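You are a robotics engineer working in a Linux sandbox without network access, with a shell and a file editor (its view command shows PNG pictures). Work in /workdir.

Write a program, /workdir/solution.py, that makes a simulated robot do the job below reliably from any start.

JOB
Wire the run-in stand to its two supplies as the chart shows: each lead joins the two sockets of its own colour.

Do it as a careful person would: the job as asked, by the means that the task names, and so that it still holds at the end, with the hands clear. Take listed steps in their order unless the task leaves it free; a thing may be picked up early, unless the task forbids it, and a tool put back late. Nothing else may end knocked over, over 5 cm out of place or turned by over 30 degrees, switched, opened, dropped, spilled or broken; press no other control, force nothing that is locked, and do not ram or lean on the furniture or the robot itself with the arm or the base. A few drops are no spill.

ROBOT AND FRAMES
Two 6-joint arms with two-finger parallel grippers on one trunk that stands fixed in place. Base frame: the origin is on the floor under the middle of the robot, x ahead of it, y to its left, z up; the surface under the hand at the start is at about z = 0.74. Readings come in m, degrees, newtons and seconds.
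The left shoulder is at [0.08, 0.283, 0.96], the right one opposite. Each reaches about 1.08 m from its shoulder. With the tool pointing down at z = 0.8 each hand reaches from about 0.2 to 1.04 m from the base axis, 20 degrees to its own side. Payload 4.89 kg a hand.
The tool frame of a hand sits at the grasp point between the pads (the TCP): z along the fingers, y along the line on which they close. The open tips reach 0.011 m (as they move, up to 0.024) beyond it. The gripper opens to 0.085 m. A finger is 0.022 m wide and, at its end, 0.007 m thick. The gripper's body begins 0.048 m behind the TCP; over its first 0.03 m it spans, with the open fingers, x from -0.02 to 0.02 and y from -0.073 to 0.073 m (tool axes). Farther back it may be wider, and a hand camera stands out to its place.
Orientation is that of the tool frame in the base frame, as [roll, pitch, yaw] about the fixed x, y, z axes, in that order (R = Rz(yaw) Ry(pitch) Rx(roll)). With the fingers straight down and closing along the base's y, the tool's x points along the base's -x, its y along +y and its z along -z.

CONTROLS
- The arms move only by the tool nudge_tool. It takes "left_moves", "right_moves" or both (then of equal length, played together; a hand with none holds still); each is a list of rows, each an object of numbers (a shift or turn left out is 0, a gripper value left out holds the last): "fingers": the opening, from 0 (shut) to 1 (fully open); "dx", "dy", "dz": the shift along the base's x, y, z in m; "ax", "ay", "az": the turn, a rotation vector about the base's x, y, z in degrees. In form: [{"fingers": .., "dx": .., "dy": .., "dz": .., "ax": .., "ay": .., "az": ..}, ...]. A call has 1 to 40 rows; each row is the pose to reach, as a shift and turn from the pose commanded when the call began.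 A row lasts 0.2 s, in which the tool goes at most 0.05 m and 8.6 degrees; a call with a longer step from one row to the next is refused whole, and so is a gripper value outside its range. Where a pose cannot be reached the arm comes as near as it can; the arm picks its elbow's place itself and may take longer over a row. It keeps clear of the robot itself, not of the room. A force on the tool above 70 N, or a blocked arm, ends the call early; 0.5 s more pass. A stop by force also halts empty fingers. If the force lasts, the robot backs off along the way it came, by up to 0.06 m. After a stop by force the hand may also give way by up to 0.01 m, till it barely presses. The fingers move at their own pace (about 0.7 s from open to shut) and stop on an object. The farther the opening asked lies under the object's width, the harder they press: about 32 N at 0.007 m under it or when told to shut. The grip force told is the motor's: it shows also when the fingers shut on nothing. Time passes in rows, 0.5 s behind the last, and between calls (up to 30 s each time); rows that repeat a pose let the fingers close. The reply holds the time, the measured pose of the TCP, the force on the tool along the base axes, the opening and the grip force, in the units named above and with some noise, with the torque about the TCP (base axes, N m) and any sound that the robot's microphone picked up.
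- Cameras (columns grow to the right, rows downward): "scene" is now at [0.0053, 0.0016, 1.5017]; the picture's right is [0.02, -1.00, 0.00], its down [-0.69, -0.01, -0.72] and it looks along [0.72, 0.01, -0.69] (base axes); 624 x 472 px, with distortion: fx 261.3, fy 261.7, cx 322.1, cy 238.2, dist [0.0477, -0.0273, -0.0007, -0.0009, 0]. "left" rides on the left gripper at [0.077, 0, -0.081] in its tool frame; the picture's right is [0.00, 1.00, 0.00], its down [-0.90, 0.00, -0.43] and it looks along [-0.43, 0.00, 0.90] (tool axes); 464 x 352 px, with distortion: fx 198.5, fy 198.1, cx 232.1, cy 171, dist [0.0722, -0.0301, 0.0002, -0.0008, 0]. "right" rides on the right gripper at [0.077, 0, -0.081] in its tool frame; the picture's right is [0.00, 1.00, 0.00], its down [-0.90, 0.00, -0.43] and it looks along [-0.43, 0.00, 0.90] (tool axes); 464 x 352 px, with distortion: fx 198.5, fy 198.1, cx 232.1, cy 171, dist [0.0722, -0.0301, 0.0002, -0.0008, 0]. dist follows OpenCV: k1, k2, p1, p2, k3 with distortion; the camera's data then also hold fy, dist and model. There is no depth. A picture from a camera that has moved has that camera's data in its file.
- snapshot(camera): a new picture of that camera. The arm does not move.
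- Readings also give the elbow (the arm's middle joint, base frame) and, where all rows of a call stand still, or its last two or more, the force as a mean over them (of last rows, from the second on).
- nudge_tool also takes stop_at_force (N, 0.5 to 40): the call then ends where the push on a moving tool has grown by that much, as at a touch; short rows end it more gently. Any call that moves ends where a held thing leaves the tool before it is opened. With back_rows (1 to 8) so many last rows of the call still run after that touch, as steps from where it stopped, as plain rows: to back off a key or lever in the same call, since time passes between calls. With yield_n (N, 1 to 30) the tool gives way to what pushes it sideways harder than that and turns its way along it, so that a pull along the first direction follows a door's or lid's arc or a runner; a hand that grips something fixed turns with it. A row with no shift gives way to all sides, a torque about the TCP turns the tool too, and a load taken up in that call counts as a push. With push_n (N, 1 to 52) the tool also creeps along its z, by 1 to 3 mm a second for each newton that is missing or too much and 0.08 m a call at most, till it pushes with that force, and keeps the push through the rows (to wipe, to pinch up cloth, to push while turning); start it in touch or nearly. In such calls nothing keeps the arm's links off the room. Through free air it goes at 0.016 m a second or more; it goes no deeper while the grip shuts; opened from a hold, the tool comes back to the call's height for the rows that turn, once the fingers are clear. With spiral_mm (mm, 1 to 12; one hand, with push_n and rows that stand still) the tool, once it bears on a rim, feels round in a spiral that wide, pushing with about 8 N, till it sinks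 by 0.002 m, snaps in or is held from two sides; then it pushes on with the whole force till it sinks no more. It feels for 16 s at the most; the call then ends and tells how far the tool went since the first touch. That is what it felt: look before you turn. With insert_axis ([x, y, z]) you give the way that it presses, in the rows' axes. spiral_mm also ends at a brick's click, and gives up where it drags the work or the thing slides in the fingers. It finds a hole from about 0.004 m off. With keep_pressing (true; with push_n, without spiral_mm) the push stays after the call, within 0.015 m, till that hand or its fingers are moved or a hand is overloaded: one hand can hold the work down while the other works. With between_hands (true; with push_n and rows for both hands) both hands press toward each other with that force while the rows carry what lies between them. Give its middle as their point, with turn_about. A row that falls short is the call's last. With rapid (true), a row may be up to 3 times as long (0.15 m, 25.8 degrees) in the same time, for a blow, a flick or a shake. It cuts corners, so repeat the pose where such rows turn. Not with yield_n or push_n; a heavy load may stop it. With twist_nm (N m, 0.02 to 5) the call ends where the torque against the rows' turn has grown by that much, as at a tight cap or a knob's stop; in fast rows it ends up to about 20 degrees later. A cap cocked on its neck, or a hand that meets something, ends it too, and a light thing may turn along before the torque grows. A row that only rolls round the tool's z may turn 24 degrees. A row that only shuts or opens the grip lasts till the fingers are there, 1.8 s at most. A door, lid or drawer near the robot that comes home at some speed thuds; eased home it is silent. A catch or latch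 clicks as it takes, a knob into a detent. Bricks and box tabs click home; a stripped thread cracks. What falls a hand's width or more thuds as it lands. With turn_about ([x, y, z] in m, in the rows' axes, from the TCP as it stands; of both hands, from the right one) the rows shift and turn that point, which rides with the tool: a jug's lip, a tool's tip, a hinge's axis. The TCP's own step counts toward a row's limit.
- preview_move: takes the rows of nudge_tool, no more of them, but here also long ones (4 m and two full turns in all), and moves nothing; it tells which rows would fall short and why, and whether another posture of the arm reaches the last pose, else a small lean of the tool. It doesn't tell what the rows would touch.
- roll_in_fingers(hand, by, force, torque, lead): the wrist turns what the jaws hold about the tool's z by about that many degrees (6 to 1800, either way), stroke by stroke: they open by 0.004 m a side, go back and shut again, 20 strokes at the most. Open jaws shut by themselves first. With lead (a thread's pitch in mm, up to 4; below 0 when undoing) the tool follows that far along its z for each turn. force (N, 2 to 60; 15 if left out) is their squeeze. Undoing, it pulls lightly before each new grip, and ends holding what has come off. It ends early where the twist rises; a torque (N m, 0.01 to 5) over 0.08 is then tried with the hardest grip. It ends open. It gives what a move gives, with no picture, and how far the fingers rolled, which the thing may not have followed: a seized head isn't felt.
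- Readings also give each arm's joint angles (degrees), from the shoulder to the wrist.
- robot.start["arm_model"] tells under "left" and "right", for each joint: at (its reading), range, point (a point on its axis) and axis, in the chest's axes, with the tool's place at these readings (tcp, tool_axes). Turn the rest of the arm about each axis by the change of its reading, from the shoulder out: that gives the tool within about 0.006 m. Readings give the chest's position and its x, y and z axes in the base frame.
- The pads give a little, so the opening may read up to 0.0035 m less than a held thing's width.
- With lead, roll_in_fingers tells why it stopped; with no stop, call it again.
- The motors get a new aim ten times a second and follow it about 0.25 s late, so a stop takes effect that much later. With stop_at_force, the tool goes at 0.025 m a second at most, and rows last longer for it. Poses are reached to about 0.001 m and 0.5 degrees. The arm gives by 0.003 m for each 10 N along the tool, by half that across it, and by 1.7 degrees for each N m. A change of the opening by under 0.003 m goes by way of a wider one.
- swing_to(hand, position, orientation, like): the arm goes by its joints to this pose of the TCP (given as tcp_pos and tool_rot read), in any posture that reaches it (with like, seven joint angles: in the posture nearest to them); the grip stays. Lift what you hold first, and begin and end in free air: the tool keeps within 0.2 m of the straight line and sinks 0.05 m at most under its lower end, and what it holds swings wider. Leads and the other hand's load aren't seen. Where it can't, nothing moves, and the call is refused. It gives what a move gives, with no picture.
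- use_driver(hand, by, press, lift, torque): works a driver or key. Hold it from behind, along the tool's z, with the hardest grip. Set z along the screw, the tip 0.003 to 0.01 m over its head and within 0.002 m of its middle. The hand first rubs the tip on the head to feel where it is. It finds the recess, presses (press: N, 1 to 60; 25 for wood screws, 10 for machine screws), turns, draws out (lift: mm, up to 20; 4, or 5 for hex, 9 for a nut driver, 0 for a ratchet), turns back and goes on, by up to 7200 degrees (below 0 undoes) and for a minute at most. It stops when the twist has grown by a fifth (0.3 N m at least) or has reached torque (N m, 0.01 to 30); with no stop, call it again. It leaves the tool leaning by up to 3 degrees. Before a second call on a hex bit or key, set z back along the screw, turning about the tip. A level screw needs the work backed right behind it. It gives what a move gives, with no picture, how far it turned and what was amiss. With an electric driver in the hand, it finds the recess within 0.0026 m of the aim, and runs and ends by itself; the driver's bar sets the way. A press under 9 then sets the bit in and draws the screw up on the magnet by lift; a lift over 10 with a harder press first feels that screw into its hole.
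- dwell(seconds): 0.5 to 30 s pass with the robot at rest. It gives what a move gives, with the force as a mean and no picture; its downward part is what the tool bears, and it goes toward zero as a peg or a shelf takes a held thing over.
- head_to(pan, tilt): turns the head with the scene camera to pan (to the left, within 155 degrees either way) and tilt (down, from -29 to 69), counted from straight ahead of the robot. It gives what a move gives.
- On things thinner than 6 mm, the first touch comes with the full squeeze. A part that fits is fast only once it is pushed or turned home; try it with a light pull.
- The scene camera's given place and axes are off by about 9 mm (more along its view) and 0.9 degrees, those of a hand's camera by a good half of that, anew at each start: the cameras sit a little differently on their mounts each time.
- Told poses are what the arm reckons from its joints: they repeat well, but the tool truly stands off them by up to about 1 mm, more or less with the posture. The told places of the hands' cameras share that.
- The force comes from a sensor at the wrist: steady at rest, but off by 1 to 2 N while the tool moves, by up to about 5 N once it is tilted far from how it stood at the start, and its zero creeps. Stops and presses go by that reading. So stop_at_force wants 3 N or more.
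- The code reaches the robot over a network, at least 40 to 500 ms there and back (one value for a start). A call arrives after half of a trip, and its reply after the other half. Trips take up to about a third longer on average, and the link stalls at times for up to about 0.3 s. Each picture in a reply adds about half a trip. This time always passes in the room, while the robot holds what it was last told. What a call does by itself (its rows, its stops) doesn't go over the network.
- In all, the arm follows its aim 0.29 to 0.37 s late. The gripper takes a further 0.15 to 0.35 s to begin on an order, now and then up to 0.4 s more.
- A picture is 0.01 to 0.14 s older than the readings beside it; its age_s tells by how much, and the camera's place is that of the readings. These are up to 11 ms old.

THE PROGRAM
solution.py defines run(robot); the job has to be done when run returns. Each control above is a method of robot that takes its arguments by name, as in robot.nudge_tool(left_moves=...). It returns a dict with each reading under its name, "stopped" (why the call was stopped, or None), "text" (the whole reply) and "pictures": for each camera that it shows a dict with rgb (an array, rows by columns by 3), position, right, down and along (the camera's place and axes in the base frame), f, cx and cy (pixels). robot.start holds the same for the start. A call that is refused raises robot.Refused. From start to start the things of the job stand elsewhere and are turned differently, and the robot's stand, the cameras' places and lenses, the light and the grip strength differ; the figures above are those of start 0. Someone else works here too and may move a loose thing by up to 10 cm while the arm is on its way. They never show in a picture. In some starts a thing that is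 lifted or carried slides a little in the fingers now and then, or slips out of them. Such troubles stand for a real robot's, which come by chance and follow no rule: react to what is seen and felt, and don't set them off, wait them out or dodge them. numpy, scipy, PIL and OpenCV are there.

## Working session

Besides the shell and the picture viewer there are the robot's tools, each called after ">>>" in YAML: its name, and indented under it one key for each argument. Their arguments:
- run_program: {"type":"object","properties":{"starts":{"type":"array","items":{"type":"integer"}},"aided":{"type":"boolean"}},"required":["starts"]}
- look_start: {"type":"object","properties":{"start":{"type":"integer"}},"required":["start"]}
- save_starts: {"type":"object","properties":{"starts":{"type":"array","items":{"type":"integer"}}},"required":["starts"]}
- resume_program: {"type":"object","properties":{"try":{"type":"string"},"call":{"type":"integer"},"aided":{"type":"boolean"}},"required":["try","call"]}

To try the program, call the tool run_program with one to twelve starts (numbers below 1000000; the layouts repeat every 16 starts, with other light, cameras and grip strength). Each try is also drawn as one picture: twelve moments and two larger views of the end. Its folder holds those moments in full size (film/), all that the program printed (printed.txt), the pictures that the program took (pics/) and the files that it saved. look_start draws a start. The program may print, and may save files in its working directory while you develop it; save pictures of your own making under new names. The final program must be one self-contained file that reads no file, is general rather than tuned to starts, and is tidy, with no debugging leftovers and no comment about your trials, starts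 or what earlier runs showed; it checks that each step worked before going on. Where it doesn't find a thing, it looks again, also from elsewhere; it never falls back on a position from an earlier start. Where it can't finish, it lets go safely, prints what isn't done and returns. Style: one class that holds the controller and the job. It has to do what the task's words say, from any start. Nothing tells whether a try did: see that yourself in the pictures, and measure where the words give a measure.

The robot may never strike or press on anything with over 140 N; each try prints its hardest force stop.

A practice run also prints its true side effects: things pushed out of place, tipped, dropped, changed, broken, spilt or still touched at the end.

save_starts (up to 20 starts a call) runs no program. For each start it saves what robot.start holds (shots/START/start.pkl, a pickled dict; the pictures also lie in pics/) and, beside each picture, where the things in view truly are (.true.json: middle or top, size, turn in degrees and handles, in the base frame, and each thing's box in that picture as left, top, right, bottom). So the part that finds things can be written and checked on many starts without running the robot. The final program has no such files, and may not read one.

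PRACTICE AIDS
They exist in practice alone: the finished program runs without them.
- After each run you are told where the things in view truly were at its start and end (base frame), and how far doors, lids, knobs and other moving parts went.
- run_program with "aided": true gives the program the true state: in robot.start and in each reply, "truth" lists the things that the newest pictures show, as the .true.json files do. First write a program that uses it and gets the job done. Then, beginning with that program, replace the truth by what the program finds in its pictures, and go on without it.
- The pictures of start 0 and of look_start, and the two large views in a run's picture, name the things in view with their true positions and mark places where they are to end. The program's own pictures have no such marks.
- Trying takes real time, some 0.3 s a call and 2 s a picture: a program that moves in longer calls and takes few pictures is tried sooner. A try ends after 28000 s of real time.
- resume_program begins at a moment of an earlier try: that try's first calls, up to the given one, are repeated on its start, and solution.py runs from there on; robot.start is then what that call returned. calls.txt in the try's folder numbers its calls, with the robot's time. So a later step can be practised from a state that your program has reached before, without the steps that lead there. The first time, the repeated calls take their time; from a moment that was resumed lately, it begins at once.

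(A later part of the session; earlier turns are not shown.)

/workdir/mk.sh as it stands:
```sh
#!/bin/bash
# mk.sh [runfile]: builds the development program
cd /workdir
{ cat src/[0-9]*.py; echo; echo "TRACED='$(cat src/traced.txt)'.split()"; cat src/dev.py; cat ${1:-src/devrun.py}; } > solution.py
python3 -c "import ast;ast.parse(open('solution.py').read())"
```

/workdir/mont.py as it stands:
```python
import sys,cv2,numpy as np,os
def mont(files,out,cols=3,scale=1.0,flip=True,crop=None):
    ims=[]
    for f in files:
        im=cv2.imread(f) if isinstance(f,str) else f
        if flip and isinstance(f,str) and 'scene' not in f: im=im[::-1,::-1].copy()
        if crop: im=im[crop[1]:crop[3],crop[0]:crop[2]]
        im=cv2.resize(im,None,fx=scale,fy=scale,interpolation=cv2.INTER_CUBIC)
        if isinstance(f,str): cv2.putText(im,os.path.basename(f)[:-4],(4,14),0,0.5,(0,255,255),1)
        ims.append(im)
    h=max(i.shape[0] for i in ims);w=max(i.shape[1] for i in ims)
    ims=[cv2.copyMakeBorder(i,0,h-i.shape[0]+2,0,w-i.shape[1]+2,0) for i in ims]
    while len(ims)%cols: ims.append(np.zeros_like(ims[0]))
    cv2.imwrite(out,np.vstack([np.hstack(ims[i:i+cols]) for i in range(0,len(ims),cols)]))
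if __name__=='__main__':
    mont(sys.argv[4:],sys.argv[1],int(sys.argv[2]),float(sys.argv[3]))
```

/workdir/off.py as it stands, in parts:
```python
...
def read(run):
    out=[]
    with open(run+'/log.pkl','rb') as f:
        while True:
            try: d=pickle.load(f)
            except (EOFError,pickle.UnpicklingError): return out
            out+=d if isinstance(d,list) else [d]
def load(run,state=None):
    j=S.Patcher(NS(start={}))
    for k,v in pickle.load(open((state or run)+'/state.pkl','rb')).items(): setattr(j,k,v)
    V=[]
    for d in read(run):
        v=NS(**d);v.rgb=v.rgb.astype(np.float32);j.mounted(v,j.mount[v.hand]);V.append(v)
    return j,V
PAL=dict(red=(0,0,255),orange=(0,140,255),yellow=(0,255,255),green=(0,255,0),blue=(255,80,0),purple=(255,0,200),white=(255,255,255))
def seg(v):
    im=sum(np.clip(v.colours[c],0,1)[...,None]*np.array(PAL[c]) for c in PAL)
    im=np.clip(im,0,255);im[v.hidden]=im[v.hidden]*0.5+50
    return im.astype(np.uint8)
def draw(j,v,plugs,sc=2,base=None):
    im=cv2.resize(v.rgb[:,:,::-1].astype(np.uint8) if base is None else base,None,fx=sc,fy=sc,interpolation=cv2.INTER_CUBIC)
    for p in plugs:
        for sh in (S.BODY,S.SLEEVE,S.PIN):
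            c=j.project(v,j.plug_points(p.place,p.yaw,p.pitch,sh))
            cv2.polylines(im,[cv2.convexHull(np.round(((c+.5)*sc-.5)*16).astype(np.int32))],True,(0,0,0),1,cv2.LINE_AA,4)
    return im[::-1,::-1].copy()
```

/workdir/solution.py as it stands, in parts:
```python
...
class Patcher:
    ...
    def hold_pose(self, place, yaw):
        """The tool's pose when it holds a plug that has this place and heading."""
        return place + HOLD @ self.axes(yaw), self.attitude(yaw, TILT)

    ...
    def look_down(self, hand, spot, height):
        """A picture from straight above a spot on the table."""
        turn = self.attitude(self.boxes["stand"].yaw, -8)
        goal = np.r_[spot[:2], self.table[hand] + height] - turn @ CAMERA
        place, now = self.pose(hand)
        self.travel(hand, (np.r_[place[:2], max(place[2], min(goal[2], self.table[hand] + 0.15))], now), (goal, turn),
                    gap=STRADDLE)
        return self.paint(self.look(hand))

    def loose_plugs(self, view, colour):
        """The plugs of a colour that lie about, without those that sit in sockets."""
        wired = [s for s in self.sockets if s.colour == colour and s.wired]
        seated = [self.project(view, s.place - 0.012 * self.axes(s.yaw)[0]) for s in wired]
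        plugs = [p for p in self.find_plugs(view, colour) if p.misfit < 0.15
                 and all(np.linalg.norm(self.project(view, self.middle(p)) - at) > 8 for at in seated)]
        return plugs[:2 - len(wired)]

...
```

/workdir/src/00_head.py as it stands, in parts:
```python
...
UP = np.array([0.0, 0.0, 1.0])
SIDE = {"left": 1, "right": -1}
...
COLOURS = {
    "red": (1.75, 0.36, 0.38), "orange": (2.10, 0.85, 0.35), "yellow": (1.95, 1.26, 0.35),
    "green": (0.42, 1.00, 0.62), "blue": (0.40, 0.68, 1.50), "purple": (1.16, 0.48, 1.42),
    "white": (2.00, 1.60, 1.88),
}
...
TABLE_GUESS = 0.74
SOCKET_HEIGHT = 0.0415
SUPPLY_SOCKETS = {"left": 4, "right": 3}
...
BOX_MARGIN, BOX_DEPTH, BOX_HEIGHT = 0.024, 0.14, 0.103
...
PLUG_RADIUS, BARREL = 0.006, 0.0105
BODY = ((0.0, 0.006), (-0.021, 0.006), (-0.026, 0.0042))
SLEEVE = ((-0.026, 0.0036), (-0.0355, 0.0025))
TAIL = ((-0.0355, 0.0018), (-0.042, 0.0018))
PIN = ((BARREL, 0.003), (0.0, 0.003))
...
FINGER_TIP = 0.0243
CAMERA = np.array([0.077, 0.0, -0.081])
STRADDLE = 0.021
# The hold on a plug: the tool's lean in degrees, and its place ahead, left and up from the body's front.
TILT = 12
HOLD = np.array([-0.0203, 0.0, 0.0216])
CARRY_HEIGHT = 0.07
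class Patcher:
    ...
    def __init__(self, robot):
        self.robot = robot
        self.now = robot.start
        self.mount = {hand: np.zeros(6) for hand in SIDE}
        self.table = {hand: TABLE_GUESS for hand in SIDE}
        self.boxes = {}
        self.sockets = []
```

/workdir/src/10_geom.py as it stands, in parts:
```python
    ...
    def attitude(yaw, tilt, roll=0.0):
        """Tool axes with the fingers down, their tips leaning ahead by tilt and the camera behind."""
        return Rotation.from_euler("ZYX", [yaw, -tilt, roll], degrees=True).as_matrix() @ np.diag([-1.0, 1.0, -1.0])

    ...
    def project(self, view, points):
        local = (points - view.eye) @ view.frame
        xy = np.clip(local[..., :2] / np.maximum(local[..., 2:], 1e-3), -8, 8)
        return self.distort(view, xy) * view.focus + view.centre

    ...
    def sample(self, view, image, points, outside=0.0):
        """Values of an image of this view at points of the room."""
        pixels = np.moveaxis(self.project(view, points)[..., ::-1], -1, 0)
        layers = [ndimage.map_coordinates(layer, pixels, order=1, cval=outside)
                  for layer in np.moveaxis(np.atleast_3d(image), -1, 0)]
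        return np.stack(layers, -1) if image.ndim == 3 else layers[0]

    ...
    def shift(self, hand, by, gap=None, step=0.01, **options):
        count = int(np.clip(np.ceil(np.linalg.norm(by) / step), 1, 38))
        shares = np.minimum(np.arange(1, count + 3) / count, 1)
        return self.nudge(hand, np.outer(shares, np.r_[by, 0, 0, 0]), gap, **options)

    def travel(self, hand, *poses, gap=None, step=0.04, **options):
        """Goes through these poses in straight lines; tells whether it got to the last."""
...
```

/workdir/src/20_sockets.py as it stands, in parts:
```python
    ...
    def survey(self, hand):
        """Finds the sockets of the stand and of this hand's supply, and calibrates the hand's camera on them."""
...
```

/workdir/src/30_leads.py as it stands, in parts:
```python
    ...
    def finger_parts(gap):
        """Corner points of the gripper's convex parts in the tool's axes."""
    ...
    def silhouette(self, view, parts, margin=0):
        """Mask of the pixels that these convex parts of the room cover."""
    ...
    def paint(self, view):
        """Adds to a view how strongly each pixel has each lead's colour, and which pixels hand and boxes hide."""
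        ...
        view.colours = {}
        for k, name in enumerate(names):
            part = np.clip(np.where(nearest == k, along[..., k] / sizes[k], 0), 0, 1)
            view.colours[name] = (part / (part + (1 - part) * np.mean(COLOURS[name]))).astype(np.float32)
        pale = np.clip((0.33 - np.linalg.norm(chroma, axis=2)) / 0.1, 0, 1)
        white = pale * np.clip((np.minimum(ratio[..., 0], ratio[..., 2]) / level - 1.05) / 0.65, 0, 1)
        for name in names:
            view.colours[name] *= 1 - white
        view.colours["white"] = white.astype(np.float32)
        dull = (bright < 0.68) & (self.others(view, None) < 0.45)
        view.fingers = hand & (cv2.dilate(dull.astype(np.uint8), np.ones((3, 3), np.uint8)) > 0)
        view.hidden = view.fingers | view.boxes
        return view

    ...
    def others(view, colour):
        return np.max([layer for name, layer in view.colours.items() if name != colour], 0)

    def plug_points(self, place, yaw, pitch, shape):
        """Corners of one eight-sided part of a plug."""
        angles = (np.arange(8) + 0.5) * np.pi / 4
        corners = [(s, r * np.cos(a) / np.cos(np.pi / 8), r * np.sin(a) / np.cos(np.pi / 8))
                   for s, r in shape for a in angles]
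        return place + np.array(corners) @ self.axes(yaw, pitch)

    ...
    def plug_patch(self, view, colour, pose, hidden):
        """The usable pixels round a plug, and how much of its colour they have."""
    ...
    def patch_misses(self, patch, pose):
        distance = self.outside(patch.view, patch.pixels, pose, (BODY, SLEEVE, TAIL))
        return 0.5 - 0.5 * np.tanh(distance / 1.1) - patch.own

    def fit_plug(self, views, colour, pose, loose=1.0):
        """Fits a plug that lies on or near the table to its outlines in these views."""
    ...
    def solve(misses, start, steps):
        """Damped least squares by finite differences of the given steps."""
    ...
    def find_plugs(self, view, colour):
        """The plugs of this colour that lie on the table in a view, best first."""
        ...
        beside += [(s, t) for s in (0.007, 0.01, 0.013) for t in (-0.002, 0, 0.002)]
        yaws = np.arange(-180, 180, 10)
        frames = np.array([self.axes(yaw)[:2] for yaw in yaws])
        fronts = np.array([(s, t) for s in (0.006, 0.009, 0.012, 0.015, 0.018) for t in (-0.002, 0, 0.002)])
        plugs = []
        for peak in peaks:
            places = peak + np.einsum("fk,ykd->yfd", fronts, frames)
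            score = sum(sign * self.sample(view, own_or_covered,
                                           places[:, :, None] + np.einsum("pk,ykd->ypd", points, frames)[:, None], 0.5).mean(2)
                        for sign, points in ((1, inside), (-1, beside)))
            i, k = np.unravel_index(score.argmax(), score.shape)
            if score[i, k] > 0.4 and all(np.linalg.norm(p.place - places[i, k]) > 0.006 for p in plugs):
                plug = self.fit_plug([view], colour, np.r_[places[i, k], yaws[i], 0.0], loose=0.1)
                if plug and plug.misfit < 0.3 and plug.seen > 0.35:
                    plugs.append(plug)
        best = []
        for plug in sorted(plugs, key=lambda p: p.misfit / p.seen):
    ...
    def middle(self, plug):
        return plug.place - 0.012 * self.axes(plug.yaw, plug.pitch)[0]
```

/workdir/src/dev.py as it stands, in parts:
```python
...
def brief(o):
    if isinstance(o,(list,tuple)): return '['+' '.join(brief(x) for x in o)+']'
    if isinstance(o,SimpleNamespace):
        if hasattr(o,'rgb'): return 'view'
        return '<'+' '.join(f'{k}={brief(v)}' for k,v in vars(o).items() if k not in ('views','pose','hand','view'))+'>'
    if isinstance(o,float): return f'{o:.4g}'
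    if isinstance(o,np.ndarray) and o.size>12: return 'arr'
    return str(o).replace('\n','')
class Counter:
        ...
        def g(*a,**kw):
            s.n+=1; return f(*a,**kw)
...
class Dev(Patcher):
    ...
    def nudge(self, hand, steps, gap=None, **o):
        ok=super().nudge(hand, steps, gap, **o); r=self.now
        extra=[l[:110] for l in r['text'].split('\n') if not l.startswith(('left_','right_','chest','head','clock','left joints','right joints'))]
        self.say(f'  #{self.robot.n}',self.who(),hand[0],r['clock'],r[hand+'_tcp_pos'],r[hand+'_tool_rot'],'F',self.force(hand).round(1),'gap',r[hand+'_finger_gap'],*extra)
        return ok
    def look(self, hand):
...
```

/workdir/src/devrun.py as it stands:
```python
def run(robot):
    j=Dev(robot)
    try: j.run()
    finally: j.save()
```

View /workdir/tmp/a.png

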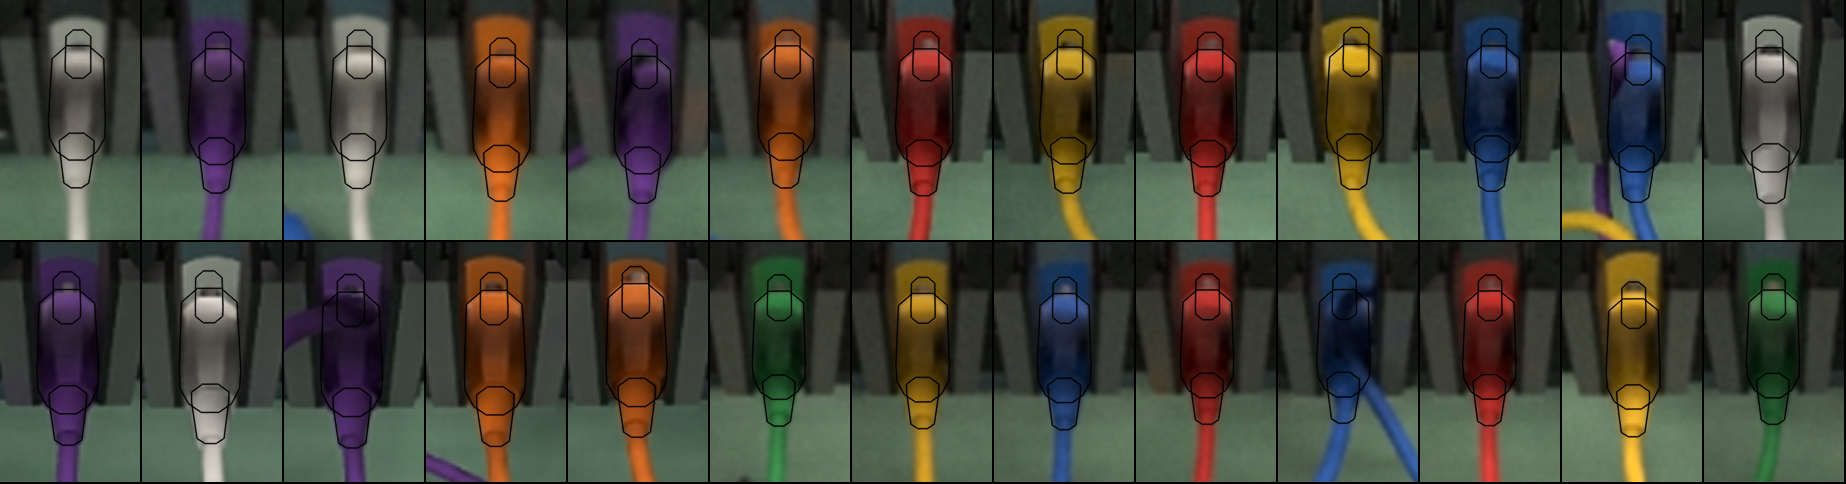

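```bash
cd /workdir && cat > src/35_tangle.py <<'E'

    # ---------------------------------------------------------------- judging what lies on what

    def patch_of_table(self, hand, place, yaw, along, across, height=CABLE_RADIUS):
        """A level grid of points, laid out from a place by a heading."""
        offsets = np.stack(np.meshgrid(along, across, indexing="ij"), -1)
        return np.r_[place[:2], self.table[hand] + height] + offsets @ self.axes(yaw)[:2]

    def glance(self, views, points):
        """How strongly these points show each colour, each taken from the nearest view that has it in sight."""
        seen = {colour: np.zeros(points.shape[:-1], np.float32) for colour in COLOURS}
        nearest = np.full(points.shape[:-1], np.inf)
        for view in views:
            distance = np.linalg.norm(points - view.eye, axis=-1)
            shown = (distance < nearest) & (self.sample(view, view.hidden.astype(np.float32), points, 1.0) < 0.01)
            nearest[shown] = distance[shown]
            layers = self.sample(view, np.dstack([view.colours[colour] for colour in COLOURS]), points[shown])
            for colour, layer in zip(COLOURS, layers.T):
                seen[colour][shown] = layer
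        return seen

    def ground(self, views):
        """The leads on the table before the boxes, as seen from above: rows run towards the boxes."""
        hand, stand = views[0].hand, self.boxes["stand"]
        points = self.patch_of_table(hand, stand.place, stand.yaw, np.arange(-TABLE_DEPTH, 0.08, CELL),
                                     np.arange(-0.62, 0.52, CELL))
        masks = {}
        for colour, layer in self.glance(views, points).items():
            marks, count = ndimage.label(layer > 0.22, np.ones((3, 3)))
            strong = ndimage.sum(layer > 0.4, marks, np.arange(count + 1)) > 8
            broad = ndimage.maximum(ndimage.distance_transform_edt(marks > 0), marks, np.arange(count + 1)) > 0.02 / CELL
            masks[colour] = (strong & ~broad)[marks] & (marks > 0)
        return SimpleNamespace(hand=hand, views=views, points=points, masks=masks)

    @staticmethod
    def lying_on(ground, colour):
        """The colours of the leads that cut this one's picture in pieces."""
        own = ground.masks[colour]
        near = ndimage.distance_transform_edt(~own) < 0.008 / CELL

        def pieces(mask):
            return len(np.unique(ndimage.label(mask, np.ones((3, 3)))[0][own]))

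        whole = pieces(own)
        return {name for name, mask in ground.masks.items() if name != colour
                and pieces(own | (near & ndimage.binary_dilation(mask, iterations=1))) < whole}

    def hits_box(self, hand, place, turn, gap):
        """Whether the gripper or its camera would touch a box in this pose."""
        camera = CAMERA + 0.025 * np.array([(x, y, z) for x in (-1, 1) for y in (-1, 1) for z in (-1, 1)])
        parts = [(p[:, None] + p[None]).reshape(-1, 3) / 2 for p in self.finger_parts(gap) + [camera]]
        points = place + np.concatenate(parts) @ turn.T
        for box in self.boxes.values():
            ahead, left, _ = ((points - box.place) @ self.axes(box.yaw).T).T
            inside = (ahead > -0.002) & (ahead < BOX_DEPTH + 0.005) & (np.abs(left) < box.half + 0.005)
            if np.any(inside & (points[:, 2] < self.table[hand] + BOX_HEIGHT + 0.005)):
                return True
        return False

    def hindrance(self, views, plug):
        """What keeps the fingers from taking this plug, or None."""
        hand = views[0].hand
        if abs(plug.yaw) > 135:
            return "points away"
        if self.hits_box(hand, *self.hold_pose(plug.place, plug.yaw), STRADDLE):
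            return "too near a box"
        along, across = np.arange(-0.04, 0.0205, 0.001), np.arange(-0.032, 0.0325, 0.001)
        s, t = np.meshgrid(along, np.abs(across), indexing="ij")
        seen = self.glance(views[-1:], self.patch_of_table(hand, plug.place, plug.yaw, along, across, 0.008))
        foreign = np.max([layer for colour, layer in seen.items() if colour != plug.colour], 0) > 0.45
        if np.sum(foreign & (t < 0.004) & (s > -0.024) & (s < -0.003)) > 6:
            return "under a cable"
        beside = (np.max(list(seen.values()), 0) > 0.45) & (t > 0.0085)
        if np.any(ndimage.binary_opening(beside, self.disc(4)) & (t < 0.02) & (s > -0.031) & (s < -0.002)):
            return "beside a plug"
        own = [self.silhouette(view, [self.plug_points(plug.place, plug.yaw, plug.pitch, shape)
                                      for shape in (PIN, BODY, SLEEVE, TAIL)], 2) for view in views]
        for height in np.arange(0.008, 0.055, 0.003):
            room = np.where(s < -0.002, (s > -0.033) & (t < min(0.016 + 0.5 * height, 0.032)), (s < 0.013) & (t < 0.008))
            points = self.patch_of_table(hand, plug.place, plug.yaw, along, across, height)[room]
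            for colour in {socket.colour for socket in self.sockets if socket.wired}:
                layers = [np.where(view.hidden, 1, view.colours[colour] * ~mask) for view, mask in zip(views, own)]
                layers[-1] = layers[-1] * ~views[-1].hidden
                there = np.min([self.sample(view, layer, points, 1.0) for view, layer in zip(views, layers)], 0)
                if np.sum(there > 0.35) > 12:
                    return "under a raised cable"
        return None

    @staticmethod
    def disc(radius):
        return np.hypot(*np.mgrid[-radius:radius + 1, -radius:radius + 1]) <= radius

    def cable_holds(self, views, colour, places):
        """Those of these places where the fingers can take this cable and nothing else, with their headings."""
        yaws = np.arange(-90, 90, 10)
        frames = np.array([self.axes(yaw)[:2] for yaw in yaws])
        line = [(s, 0) for s in np.arange(-0.009, 0.0091, 0.003)]
        area = np.array([(s, t) for s in np.arange(-0.014, 0.0141, 0.004) for t in np.arange(-0.018, 0.0181, 0.002)])
        on, around = (self.glance(views, places[:, None, None] + np.einsum("pk,ykd->ypd", offsets, frames))
                      for offsets in (line, area))
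        foreign = np.max([layer for name, layer in around.items() if name != colour], 0).max(2)
        under_tips = around[colour][:, :, (np.abs(area[:, 1]) > 0.007) & (np.abs(area[:, 0]) < 0.012)].max(2)
        score = np.where((foreign < 0.35) & (under_tips < 0.3), on[colour].mean(2), 0)
        good = score.max(1) > 0.42
        return places[good], yaws[score.argmax(1)][good]
E
cat > src/40_job.py <<'E'

    # ---------------------------------------------------------------- handling

    def hold_pose(self, place, yaw):
        """The tool's pose when it holds a plug that has this place and heading."""
        return place + HOLD @ self.axes(yaw), self.attitude(yaw, TILT)

    def over(self, hand, place, turn, gap=None):
        """Goes to a pose by way of a height that clears the boxes."""
        here, now = self.pose(hand)
        safe = self.table[hand] + 0.145
        return self.travel(hand, (np.r_[here[:2], max(here[2], safe)], now), (np.r_[place[:2], max(place[2], safe)], turn),
                           (place, turn), gap=gap)

    def take_over(self, hand):
        """Puts the working hand aside, unless it is this one."""
        if self.working not in (hand, None):
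            self.over(self.working, np.array([0.5, 0.45 * SIDE[self.working], 1.1]), self.attitude(0, 0))
        self.working = hand

    def look_down(self, hand, spot, height):
        """A picture from straight above a spot on the table."""
        turn = self.attitude(self.boxes["stand"].yaw, -8)
        self.over(hand, np.r_[spot[:2], self.table[hand] + height] - turn @ CAMERA, turn, STRADDLE)
        return self.paint(self.look(hand))

    def scan(self, hand):
        """Pictures of this hand's half of the table."""
        stand = self.boxes["stand"]
        return self.ground([self.look_down(hand, stand.place + np.array([-back, 0.19 * SIDE[hand], 0]) @ self.axes(stand.yaw), 0.3)
                            for back in (0.14, 0.33)])

    def loose_plugs(self, views, colour):
        """The plugs of a colour that lie about, without those that sit in sockets."""
        wired = [s for s in self.sockets if s.colour == colour and s.wired]
        plugs = []
        for view in views:
            seated = [self.project(view, s.place - 0.012 * self.axes(s.yaw)[0]) for s in wired]
            for plug in self.find_plugs(view, colour):
                if plug.misfit < 0.15 and all(np.linalg.norm(self.project(view, self.middle(plug)) - at) > 8 for at in seated):
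                    plug.views = [view]
                    plugs.append(plug)
        best = []
        for plug in sorted(plugs, key=lambda p: p.misfit / p.seen):
            if all(np.linalg.norm(self.middle(plug) - self.middle(other)) > 0.011 for other in best):
                best.append(plug)
        return best[:2 - len(wired)]

    def pick(self, hand, plug):
        """Takes a plug by its body; gives it as last seen, or None."""
        top = self.look_down(hand, self.middle(plug), 0.24)
        plug = min(self.loose_plugs([top], plug.colour), key=lambda p: np.linalg.norm(p.place - plug.place), default=None)
        if not plug or self.hindrance([top], plug):
            return None
        place, turn = self.hold_pose(plug.place, plug.yaw)
        self.over(hand, place + 0.065 * UP, turn, STRADDLE)
        near = self.paint(self.look(hand))
        plug = self.fit_plug([top, near], plug.colour, plug.pose)
        if not plug or plug.misfit > 0.2 or plug.seen < 0.5:
            return None
        place, turn = self.hold_pose(np.r_[plug.place[:2], self.table[hand] + PLUG_RADIUS], plug.yaw)
        self.travel(hand, (place + 0.016 * UP, turn), step=0.02)
        self.shift(hand, place - self.pose(hand)[0], step=0.004, stop_at_force=5)
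        self.shift(hand, np.zeros(3), gap=0.0)
        self.look(hand)
        if 0.0105 < self.now[hand + "_finger_gap"] < 0.0135:
            return plug
        self.let_go(hand)
        return None

    def carry(self, hand, plug, socket):
        """Lifts the plug clear and brings it before and above the socket."""
        place, turn = self.pose(hand)
        ahead = self.axes(socket.yaw)[0]
        goal, goal_turn = self.hold_pose(socket.place - 0.045 * ahead, socket.yaw)
        start = place - 0.012 * self.axes(plug.yaw)[0] + 0.005 * UP
        top = self.table[hand] + CARRY_HEIGHT + HOLD[2]
        way = [(start, turn), (np.r_[start[:2], top], turn)]
        stand = self.axes(self.boxes["stand"].yaw)[0]
        limit = min(s.place @ stand for s in self.sockets if s.hand == hand) - 0.075
        for corner, corner_turn in ((start, turn), (goal, goal_turn)):
            way.append((np.r_[(corner - max(corner @ stand - limit, 0) * stand)[:2], top], corner_turn))
        return self.travel(hand, *way, (np.r_[goal[:2], top], goal_turn), step=0.02)

    def held_offset(self, hand, socket):
        """How far the held plug sits ahead and to the left of its intended place in the fingers; None if it isn't seen."""
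        view = self.paint(self.look(hand))
        axes = self.axes(socket.yaw)
        place = view.tool[0] - HOLD @ axes

        def pose(offset):
            return np.r_[place + offset @ axes[:2], socket.yaw, 0]

        offset = np.zeros(2)
        for _ in range(3):
            patch = self.plug_patch(view, socket.colour, pose(offset), view.hidden)
            if not patch:
                return None
            offset = self.solve(lambda x: self.patch_misses(patch, pose(x)), offset, np.full(2, 1e-4))
        return offset

    def insert(self, hand, socket, offset):
        axes = self.axes(socket.yaw)
        home, turn = self.hold_pose(socket.place - offset @ axes[:2], socket.yaw)
        for attempt in range(3):
            self.travel(hand, (home - 0.018 * axes[0], turn), step=0.012)
            self.look(hand)
            if attempt:
                self.shift(hand, 0.012 * axes[0], step=0.002, stop_at_force=4)
                self.nudge(hand, np.zeros((3, 6)), push_n=16, spiral_mm=5, insert_axis=axes[0].tolist())
                if "snap" in self.now["text"]:
                    return True
            for _ in range(2):
                here, now = self.pose(hand)
                self.travel(hand, (here + ((home - here) @ axes[0] + 0.008) * axes[0], turn), step=0.002, stop_at_force=22)
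                if "snap" in self.now["text"]:
                    return True
        self.travel(hand, (home - 0.03 * axes[0], turn), step=0.005)
        return False

    def let_go(self, hand):
        self.shift(hand, np.zeros(3), gap=STRADDLE)
        place, turn = self.pose(hand)
        self.travel(hand, (place - 0.03 * turn[:, 2], turn), step=0.015)

    def put_back(self, hand, plug):
        """Lays the held plug down where it was taken."""
        place, turn = self.hold_pose(plug.place, plug.yaw)
        here, now = self.pose(hand)
        top = self.table[hand] + CARRY_HEIGHT + HOLD[2]
        self.travel(hand, (np.r_[here[:2], top], now), (np.r_[place[:2], top], turn), (place + 0.012 * UP, turn), step=0.02)
        self.shift(hand, -0.012 * UP, step=0.004, stop_at_force=4)

    def plug_in(self, hand, plug, socket):
        plug = self.pick(hand, plug)
        if not plug:
            return False
        if self.carry(hand, plug, socket):
            offset = self.held_offset(hand, socket)
            socket.wired = offset is not None and self.insert(hand, socket, offset)
        if not socket.wired and self.now[hand + "_finger_gap"] > 0.005:
            self.put_back(hand, plug)
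        self.let_go(hand)
        return socket.wired

    def tug(self, hand, colour, place, yaw, by):
        """Takes a cable near this place and drags it along just above the table."""
        turn = self.attitude(yaw, 0)
        self.over(hand, place + 0.085 * UP, turn, 0.016)
        view = self.paint(self.look(hand))
        steps = np.arange(-0.01, 0.0101, 0.001)
        nearby = self.patch_of_table(hand, place, yaw, steps[::4], steps).reshape(-1, 3)
        places, yaws = self.cable_holds([view], colour, nearby)
        if not len(places):
            return False
        place = places.mean(0)
        self.travel(hand, (place + (FINGER_TIP + 0.006) * UP, turn), step=0.02)
        self.shift(hand, -0.012 * UP, step=0.002, stop_at_force=3)
        self.shift(hand, 0.0005 * UP)
        self.shift(hand, np.zeros(3), gap=0.0)
        self.look(hand)
        self.shift(hand, 0.008 * UP)
        self.shift(hand, by, stop_at_force=5)
        self.look(hand)
        self.shift(hand, -0.005 * UP)
        self.let_go(hand)
        return True

    def draw_out(self, ground, lead):
        """Pulls a lead back by its loop until it is out from under the others."""
        hand = ground.hand
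        ahead, left, _ = self.axes(self.boxes["stand"].yaw)
        own = ground.points[ground.masks[lead.colour]]
        places, yaws = self.cable_holds(ground.views, lead.colour, own[::2])
        if not len(places):
            return False
        k = np.argmin(places @ ahead)
        lane = np.abs(ground.points @ left - np.median(own @ left)) < np.ptp(own @ left) / 2 + 0.025
        wired = np.any([ground.masks[s.colour] for s in self.sockets if s.wired] or [lane & False], 0)
        front = (own @ ahead).max()
        goal = min((ground.points[lane & wired] @ ahead).min(initial=front) - 0.02, front - 0.04)
        goal = max(goal, self.boxes["stand"].place @ ahead - TABLE_DEPTH + 0.1)
        return self.tug(hand, lead.colour, places[k], yaws[k], (goal - front) * ahead)

    # ---------------------------------------------------------------- the job

    def open_sockets(self, colour):
        return [s for s in self.sockets if s.colour == colour and not s.wired]

    def rate(self, ground, colour):
        """How a lead lies, and what it would cost to wire it next."""
        sockets = self.open_sockets(colour)
        plugs = self.loose_plugs(ground.views, colour)
        above = self.lying_on(ground, colour)
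        loose = {name for name in above if len(self.open_sockets(name)) == 2}
        troubles = [self.hindrance(plug.views, plug) for plug in plugs]
        ready = len(plugs) == len(sockets) and not any(troubles) and (not above or len(sockets) == 1)
        span = np.ptp([s.place[1] for s in self.sockets if s.colour == colour])
        return SimpleNamespace(colour=colour, plugs=plugs, above=above, loose=loose, troubles=troubles, ready=ready,
                               cost=1000 * len(sockets) + 100 * len(loose) + 10 * (not ready) + span)

    def first_move(self, plugs, sockets):
        """The plug and socket to begin with: a short way, on which the cable stays off the other plug."""
        def cost(plug, other, socket):
            axes = self.axes(plug.yaw)
            outward = axes[1] * np.sign((plug.place - other.place) @ axes[1])
            bend = socket.place - 0.08 * self.axes(socket.yaw)[0]
            path = np.r_[np.linspace(socket.place, bend, 10), np.linspace(bend, plug.place - 0.17 * axes[0], 30)]
            nearest = min((path - self.middle(other))[:, :2], key=np.linalg.norm)
            room = np.linalg.norm(nearest) * np.sign(nearest @ outward[:2])
            return np.linalg.norm(socket.place - plug.place) + 10 * max(0.04 - room, 0)

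        return min(((plug, other, socket) for plug, other in (plugs, plugs[::-1]) for socket in sockets),
                   key=lambda move: cost(*move))

    def wire(self, hand, lead):
        plug, sockets = lead.plugs[0], self.open_sockets(lead.colour)
        if len(sockets) == 2:
            first, plug, socket = self.first_move(lead.plugs, sockets)
            if not self.plug_in(hand, first, socket):
                return False
        return self.plug_in(hand, plug, self.open_sockets(lead.colour)[0])

    def run(self):
        self.working = "right"
        for hand in SIDE:
            self.take_over(hand)
            self.survey(hand)
        hand, switched = "right", False
        for _ in range(18):
            colours = {s.colour for s in self.sockets if s.hand == hand and not s.wired}
            other = "left" if hand == "right" else "right"
            if all(s.wired for s in self.sockets):
                break
            if not colours:
                hand = other
                continue
            self.take_over(hand)
            ground = self.scan(hand)
            lead = min((self.rate(ground, colour) for colour in sorted(colours)), key=lambda lead: lead.cost)
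            if lead.loose - colours and not switched:
                hand, switched = other, True
                continue
            switched = False
            if lead.ready:
                self.wire(hand, lead)
            elif len(self.open_sockets(lead.colour)) == 2:
                self.draw_out(ground, lead)
            else:
                break
        self.scan(hand)
        self.take_over(None)
E
python3 - <<'E'
s=open('src/00_head.py').read()
s=s.replace("SOCKET_HEIGHT = 0.0415","TABLE_DEPTH = 0.355\nCELL = 0.0015\nCABLE_RADIUS = 0.0018\nSOCKET_HEIGHT = 0.042")
s=s.replace("TILT = 12\nHOLD = np.array([-0.0203, 0.0, 0.0216])","TILT = 10\nHOLD = np.array([-0.0201, 0.0, 0.0241])")
s=s.replace("        self.sockets = []\n","        self.sockets = []\n        self.working = None\n")
open('src/00_head.py','w').write(s)
E
cat > tmp/u.py <<'E'
import sys,time;sys.path.insert(0,'/workdir')
from off import *
from mont import mont
ims=[]
for s in (3,8,10,13,25,2):
    j,V=load(f'runs/008_start{s}')
    P=[v for v in V if v.tag.startswith('run')]
    for i in (0,4):
        t0=time.time();v=j.paint(P[i]);g=j.ground([v])
        cs={x.colour for x in j.sockets if x.hand==v.hand}
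        L=[j.rate(g,c) for c in sorted(cs)]
        print(s,v.hand,f'{time.time()-t0:.1f}',*[f"{l.colour}:{len(l.plugs)}{list(l.above) or ''}{[t for t in l.troubles if t] or ''}" for l in L])
        im=np.zeros(g.points.shape[:2]+(3,),np.uint8)
        for c in PAL: im[g.masks[c]]=PAL[c]
        im=im[::-1,::-1];ims.append(im[30:,:420] if i==0 else im[30:,250:670])
mont(ims,'tmp/a.png',4,1.1)
E
python3 tmp/u.py; python3 -c "
import pickle;d=pickle.load(open('/workdir/shots/0/start.pkl','rb'));print([(x.get('at'),x.get('range')) for x in d['arm_model']['left']['joints']] if 'joints' in d['arm_model']['left'] else d['arm_model']['left'].keys())"
```

```text
3 left 0.7 blue:2 green:2 red:2 yellow:2['purple', 'blue']
3 right 0.5 orange:2 purple:2['yellow'] white:2
8 left 0.7 blue:2 green:2 red:2['green'] yellow:2
8 right 0.6 orange:2['too near a box'] purple:2 white:2
10 left 0.7 blue:2['purple']['under a cable'] green:2 red:2['green'] yellow:2
10 right 0.6 orange:2 purple:2 white:2
13 left 0.6 blue:2['yellow', 'purple'] green:2 red:2['green'] yellow:2['blue']
13 right 0.5 orange:2['white'] purple:2['yellow'] white:2
25 left 0.6 blue:2 green:2 red:2 yellow:2
25 right 0.5 orange:2['white'] purple:2 white:2
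2 left 0.8 blue:2 green:2 red:2 yellow:2
2 right 0.6 orange:2 purple:2 white:2
dict_keys(['at', 'range', 'point', 'axis', 'slides', 'tcp', 'tool_axes'])
```

View /workdir/tmp/a.png

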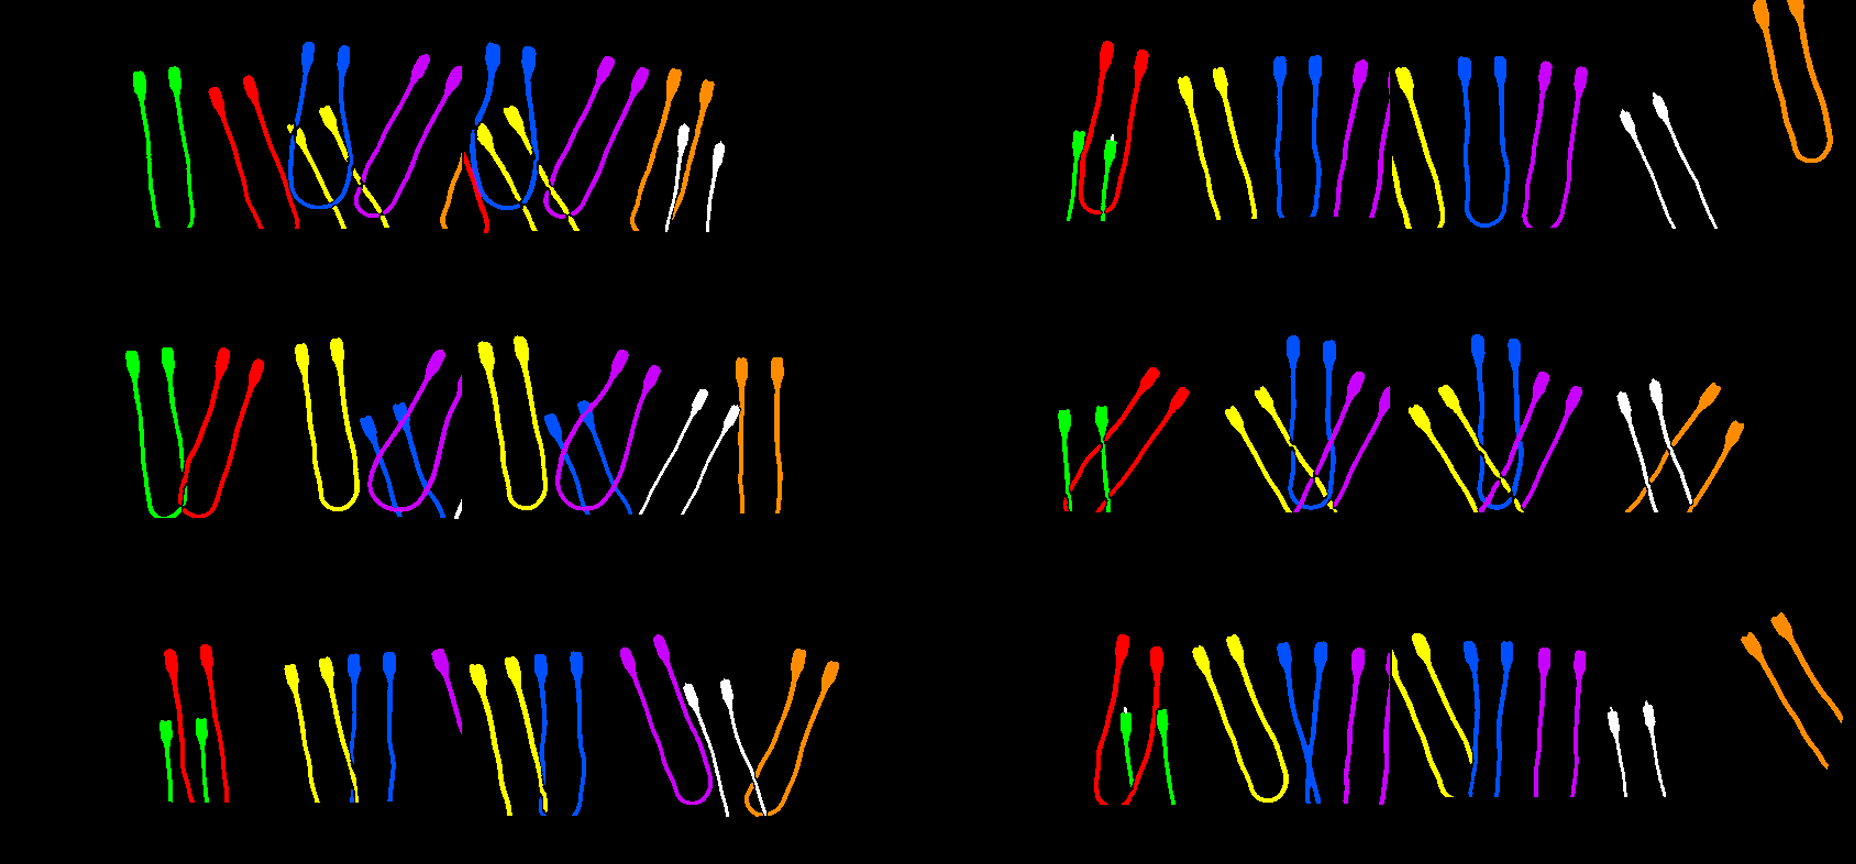

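```bash
cd /workdir && python3 - <<'E'
s=open('src/35_tangle.py').read()
a=s.index("    @staticmethod\n    def lying_on");b=s.index("    def hits_box")
s=s[:a]+'''    @staticmethod
    def lying_on(ground, colour):
        """The colours of the leads that cut this one's picture in pieces."""
        own = ground.masks[colour]
        near = ndimage.distance_transform_edt(~own) < 0.008 / CELL
        faint = own | (near & (ground.layers[colour] > 0.05))

        def pieces(mask):
            return len(np.unique(ndimage.label(mask, np.ones((3, 3)))[0][own]))

        return {name for name, mask in ground.masks.items() if name != colour
                and pieces(faint | (near & ndimage.binary_dilation(mask, iterations=2))) < pieces(faint)}

'''+s[b:]
s=s.replace('''        masks = {}
        for colour, layer in self.glance(views, points).items():''','''        layers, masks = self.glance(views, points), {}
        for colour, layer in layers.items():''').replace("points=points, masks=masks","points=points, layers=layers, masks=masks")
open('src/35_tangle.py','w').write(s)
E
python3 tmp/u.py;  python3 -c "
import pickle;d=pickle.load(open('/workdir/shots/0/start.pkl','rb'));print(d['arm_model']['left']['range'])"
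echo "survey pick carry held_offset insert rate hindrance tug draw_out plug_in" > src/traced.txt; sed -i "s/'views','pose','hand','view'/'views','pose','hand','view','pitch','wired'/" src/dev.py; ./mk.sh
```

```text
3 left 0.6 blue:2['yellow'] green:2 red:2 yellow:2['purple', 'blue']
3 right 0.5 orange:2 purple:2['yellow'] white:2
8 left 0.6 blue:2 green:2 red:2['green'] yellow:2
8 right 0.6 orange:2['too near a box'] purple:2 white:2
10 left 0.6 blue:2['purple']['under a cable'] green:2 red:2['green'] yellow:2
10 right 0.5 orange:2 purple:2 white:2
13 left 0.6 blue:2['purple', 'yellow'] green:2 red:2['green'] yellow:2['purple', 'blue']
13 right 0.5 orange:2['white'] purple:2['yellow'] white:2
25 left 0.6 blue:2 green:2 red:2 yellow:2
25 right 0.5 orange:2['white'] purple:2 white:2
2 left 0.7 blue:2 green:2 red:2 yellow:2
2 right 0.5 orange:2 purple:2 white:2
[[-170.0, 170.0], [-95.0, 112.0], [0.0, 0.0], [2.0, 164.0], [-66.0, 273.0], [-170.0, 170.0], [-175.0, 175.0]]
```

```bash
cd /workdir && cat > tmp/v.py <<'E'
import sys,time;sys.path.insert(0,'/workdir')
from off import *
from mont import mont
ims=[]
for s,i,c in ((3,0,(235,190,375,352)),(13,0,(255,190,395,352)),(13,4,(20,190,160,352))):
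    j,V=load(f'runs/008_start{s}')
    v=j.paint([v for v in V if v.tag.startswith('run')][i])
    for im in (draw(j,v,[],1),np.clip(seg(v).astype(int)*2,0,255).astype(np.uint8)[::-1,::-1]):
        ims.append(cv2.resize(im[c[1]:c[3],c[0]:c[2]],None,fx=4,fy=4,interpolation=cv2.INTER_NEAREST))
mont(ims[::2]+ims[1::2],'tmp/a.png',3,1)
E
python3 tmp/v.py
```

```text
(no output)
```

View /workdir/tmp/a.png

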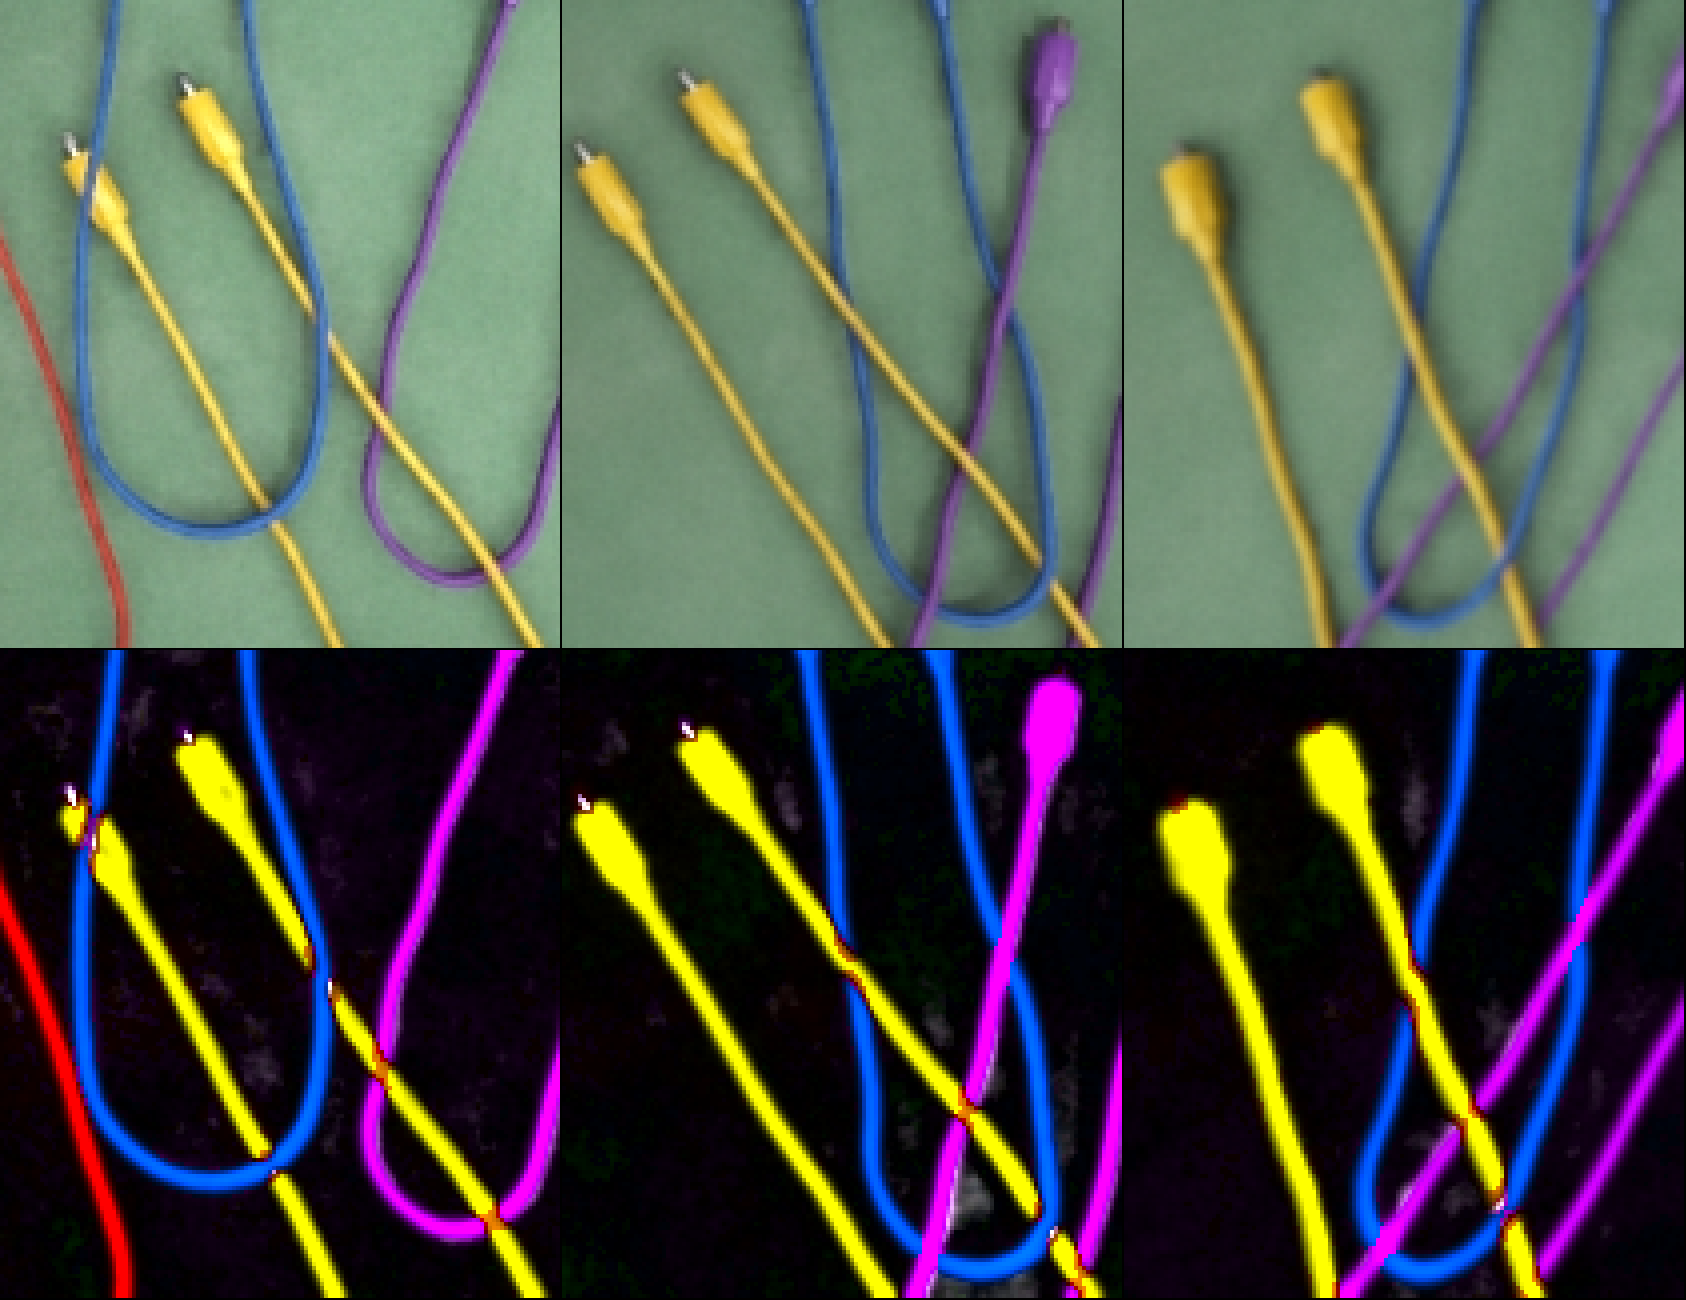

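```bash
cd /workdir && python3 - <<'E'
s=open('src/30_leads.py').read()
s=s.replace('''        view.colours["white"] = white.astype(np.float32)
''','''        view.colours["white"] = white.astype(np.float32)
        view.likeness = dict(zip(names, np.moveaxis(along, 2, 0)), white=white)
''')
open('src/30_leads.py','w').write(s)
s=open('src/35_tangle.py').read()
s=s.replace('def glance(self, views, points):','def glance(self, views, points, kind="colours"):').replace("np.dstack([view.colours[colour] for colour in COLOURS])","np.dstack([getattr(view, kind)[colour] for colour in COLOURS])")
s=s.replace('''        layers, masks = self.glance(views, points), {}
        for colour, layer in layers.items():''','''        masks = {}
        for colour, layer in self.glance(views, points).items():''').replace("points=points, layers=layers, masks=masks)","points=points, masks=masks,\n                               likeness=self.glance(views, points, \"likeness\"))")
a=s.index("    @staticmethod\n    def lying_on");b=s.index("    def hits_box")
s=s[:a]+'''    @staticmethod
    def lying_on(ground, colour):
        """For each lead that crosses over this one: the places where it cuts this one's picture in two."""
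        own, likeness = ground.masks[colour], ground.likeness
        apart = ndimage.distance_transform_edt(~own) * CELL
        cuts = {}
        for name, mask in ground.masks.items():
            if name != colour and np.any(mask & (apart < 0.006)):
                pieces = ndimage.label(own | ((apart < 0.008) & (likeness[colour] > np.maximum(likeness[name], 0.1))),
                                       np.ones((3, 3)))[0]
                beside = sum(ndimage.distance_transform_edt((pieces != k) | ~own) < 0.013 / CELL for k in np.unique(pieces[own]))
                if np.any(mask & (beside > 1)):
                    cuts[name] = ground.points[mask & (beside > 1)]
        return cuts

'''+s[b:]
open('src/35_tangle.py','w').write(s)
s=open('src/40_job.py').read()
a=s.index("    def draw_out");b=s.index("    # ---------------------------------------------------------------- the job")
s=s[:a]+'''    def way_out(self, ground, colour, cuts):
        """The shift that draws a lead back by its loop from under the others, and how much of it the table lacks."""
        stand = self.boxes["stand"]
        back = -self.axes(stand.yaw)[0]
        mask = ground.masks[colour]
        own, heads = ground.points[mask], ground.points[ndimage.binary_opening(mask, self.disc(3))]
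        way = own.mean(0) - heads.mean(0) if len(heads) else back
        way = way / np.linalg.norm(way) if way @ back > 0.5 * np.linalg.norm(way) else back
        length = max([0.04] + [(places @ way).max() - (own @ way).min() + 0.02 for places in cuts.values()])
        room = (TABLE_DEPTH - 0.1 - ((own - stand.place) @ back).min()) / (way @ back)
        return way * min(length, max(room, 0.02)), max(length - room, 0)

    def draw_out(self, ground, lead):
        places, yaws = self.cable_holds(ground.views, lead.colour, ground.points[ground.masks[lead.colour]][::2])
        if not len(places):
            return False
        k = np.argmax(places @ lead.pull)
        return self.tug(ground.hand, lead.colour, places[k], yaws[k], lead.pull)

'''+s[b:]
s=s.replace('''        return SimpleNamespace(colour=colour, plugs=plugs, above=above, loose=loose, troubles=troubles, ready=ready,
                               cost=1000 * len(sockets) + 100 * len(loose) + 10 * (not ready) + span)''','''        pull, lack = (np.zeros(3), 0) if ready else self.way_out(ground, colour, above)
        return SimpleNamespace(colour=colour, plugs=plugs, above=set(above), loose=loose, troubles=troubles, ready=ready, pull=pull,
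                               cost=100 * len(sockets) + bool(loose) + np.linalg.norm(pull) + 3 * lack + 0.1 * span)''')
open('src/40_job.py','w').write(s)
E
python3 tmp/u.py; ./mk.sh
```

```text
3 left 0.7 blue:2['yellow'] green:2 red:2 yellow:2['blue']
3 right 0.6 orange:2 purple:2['yellow'] white:2
8 left 0.6 blue:2 green:2 red:2['green'] yellow:2
8 right 0.6 orange:2['too near a box'] purple:2 white:2
10 left 0.7 blue:2['purple']['under a cable'] green:2['red'] red:2['green'] yellow:2
10 right 0.6 orange:2 purple:2 white:2
13 left 0.7 blue:2['purple', 'yellow'] green:2 red:2['green'] yellow:2['blue']
13 right 0.5 orange:2['white'] purple:2['yellow'] white:2
25 left 0.6 blue:2 green:2 red:2 yellow:2
25 right 0.5 orange:2['white'] purple:2 white:2
2 left 0.7 blue:2 green:2 red:2 yellow:2
2 right 0.5 orange:2 purple:2 white:2
```

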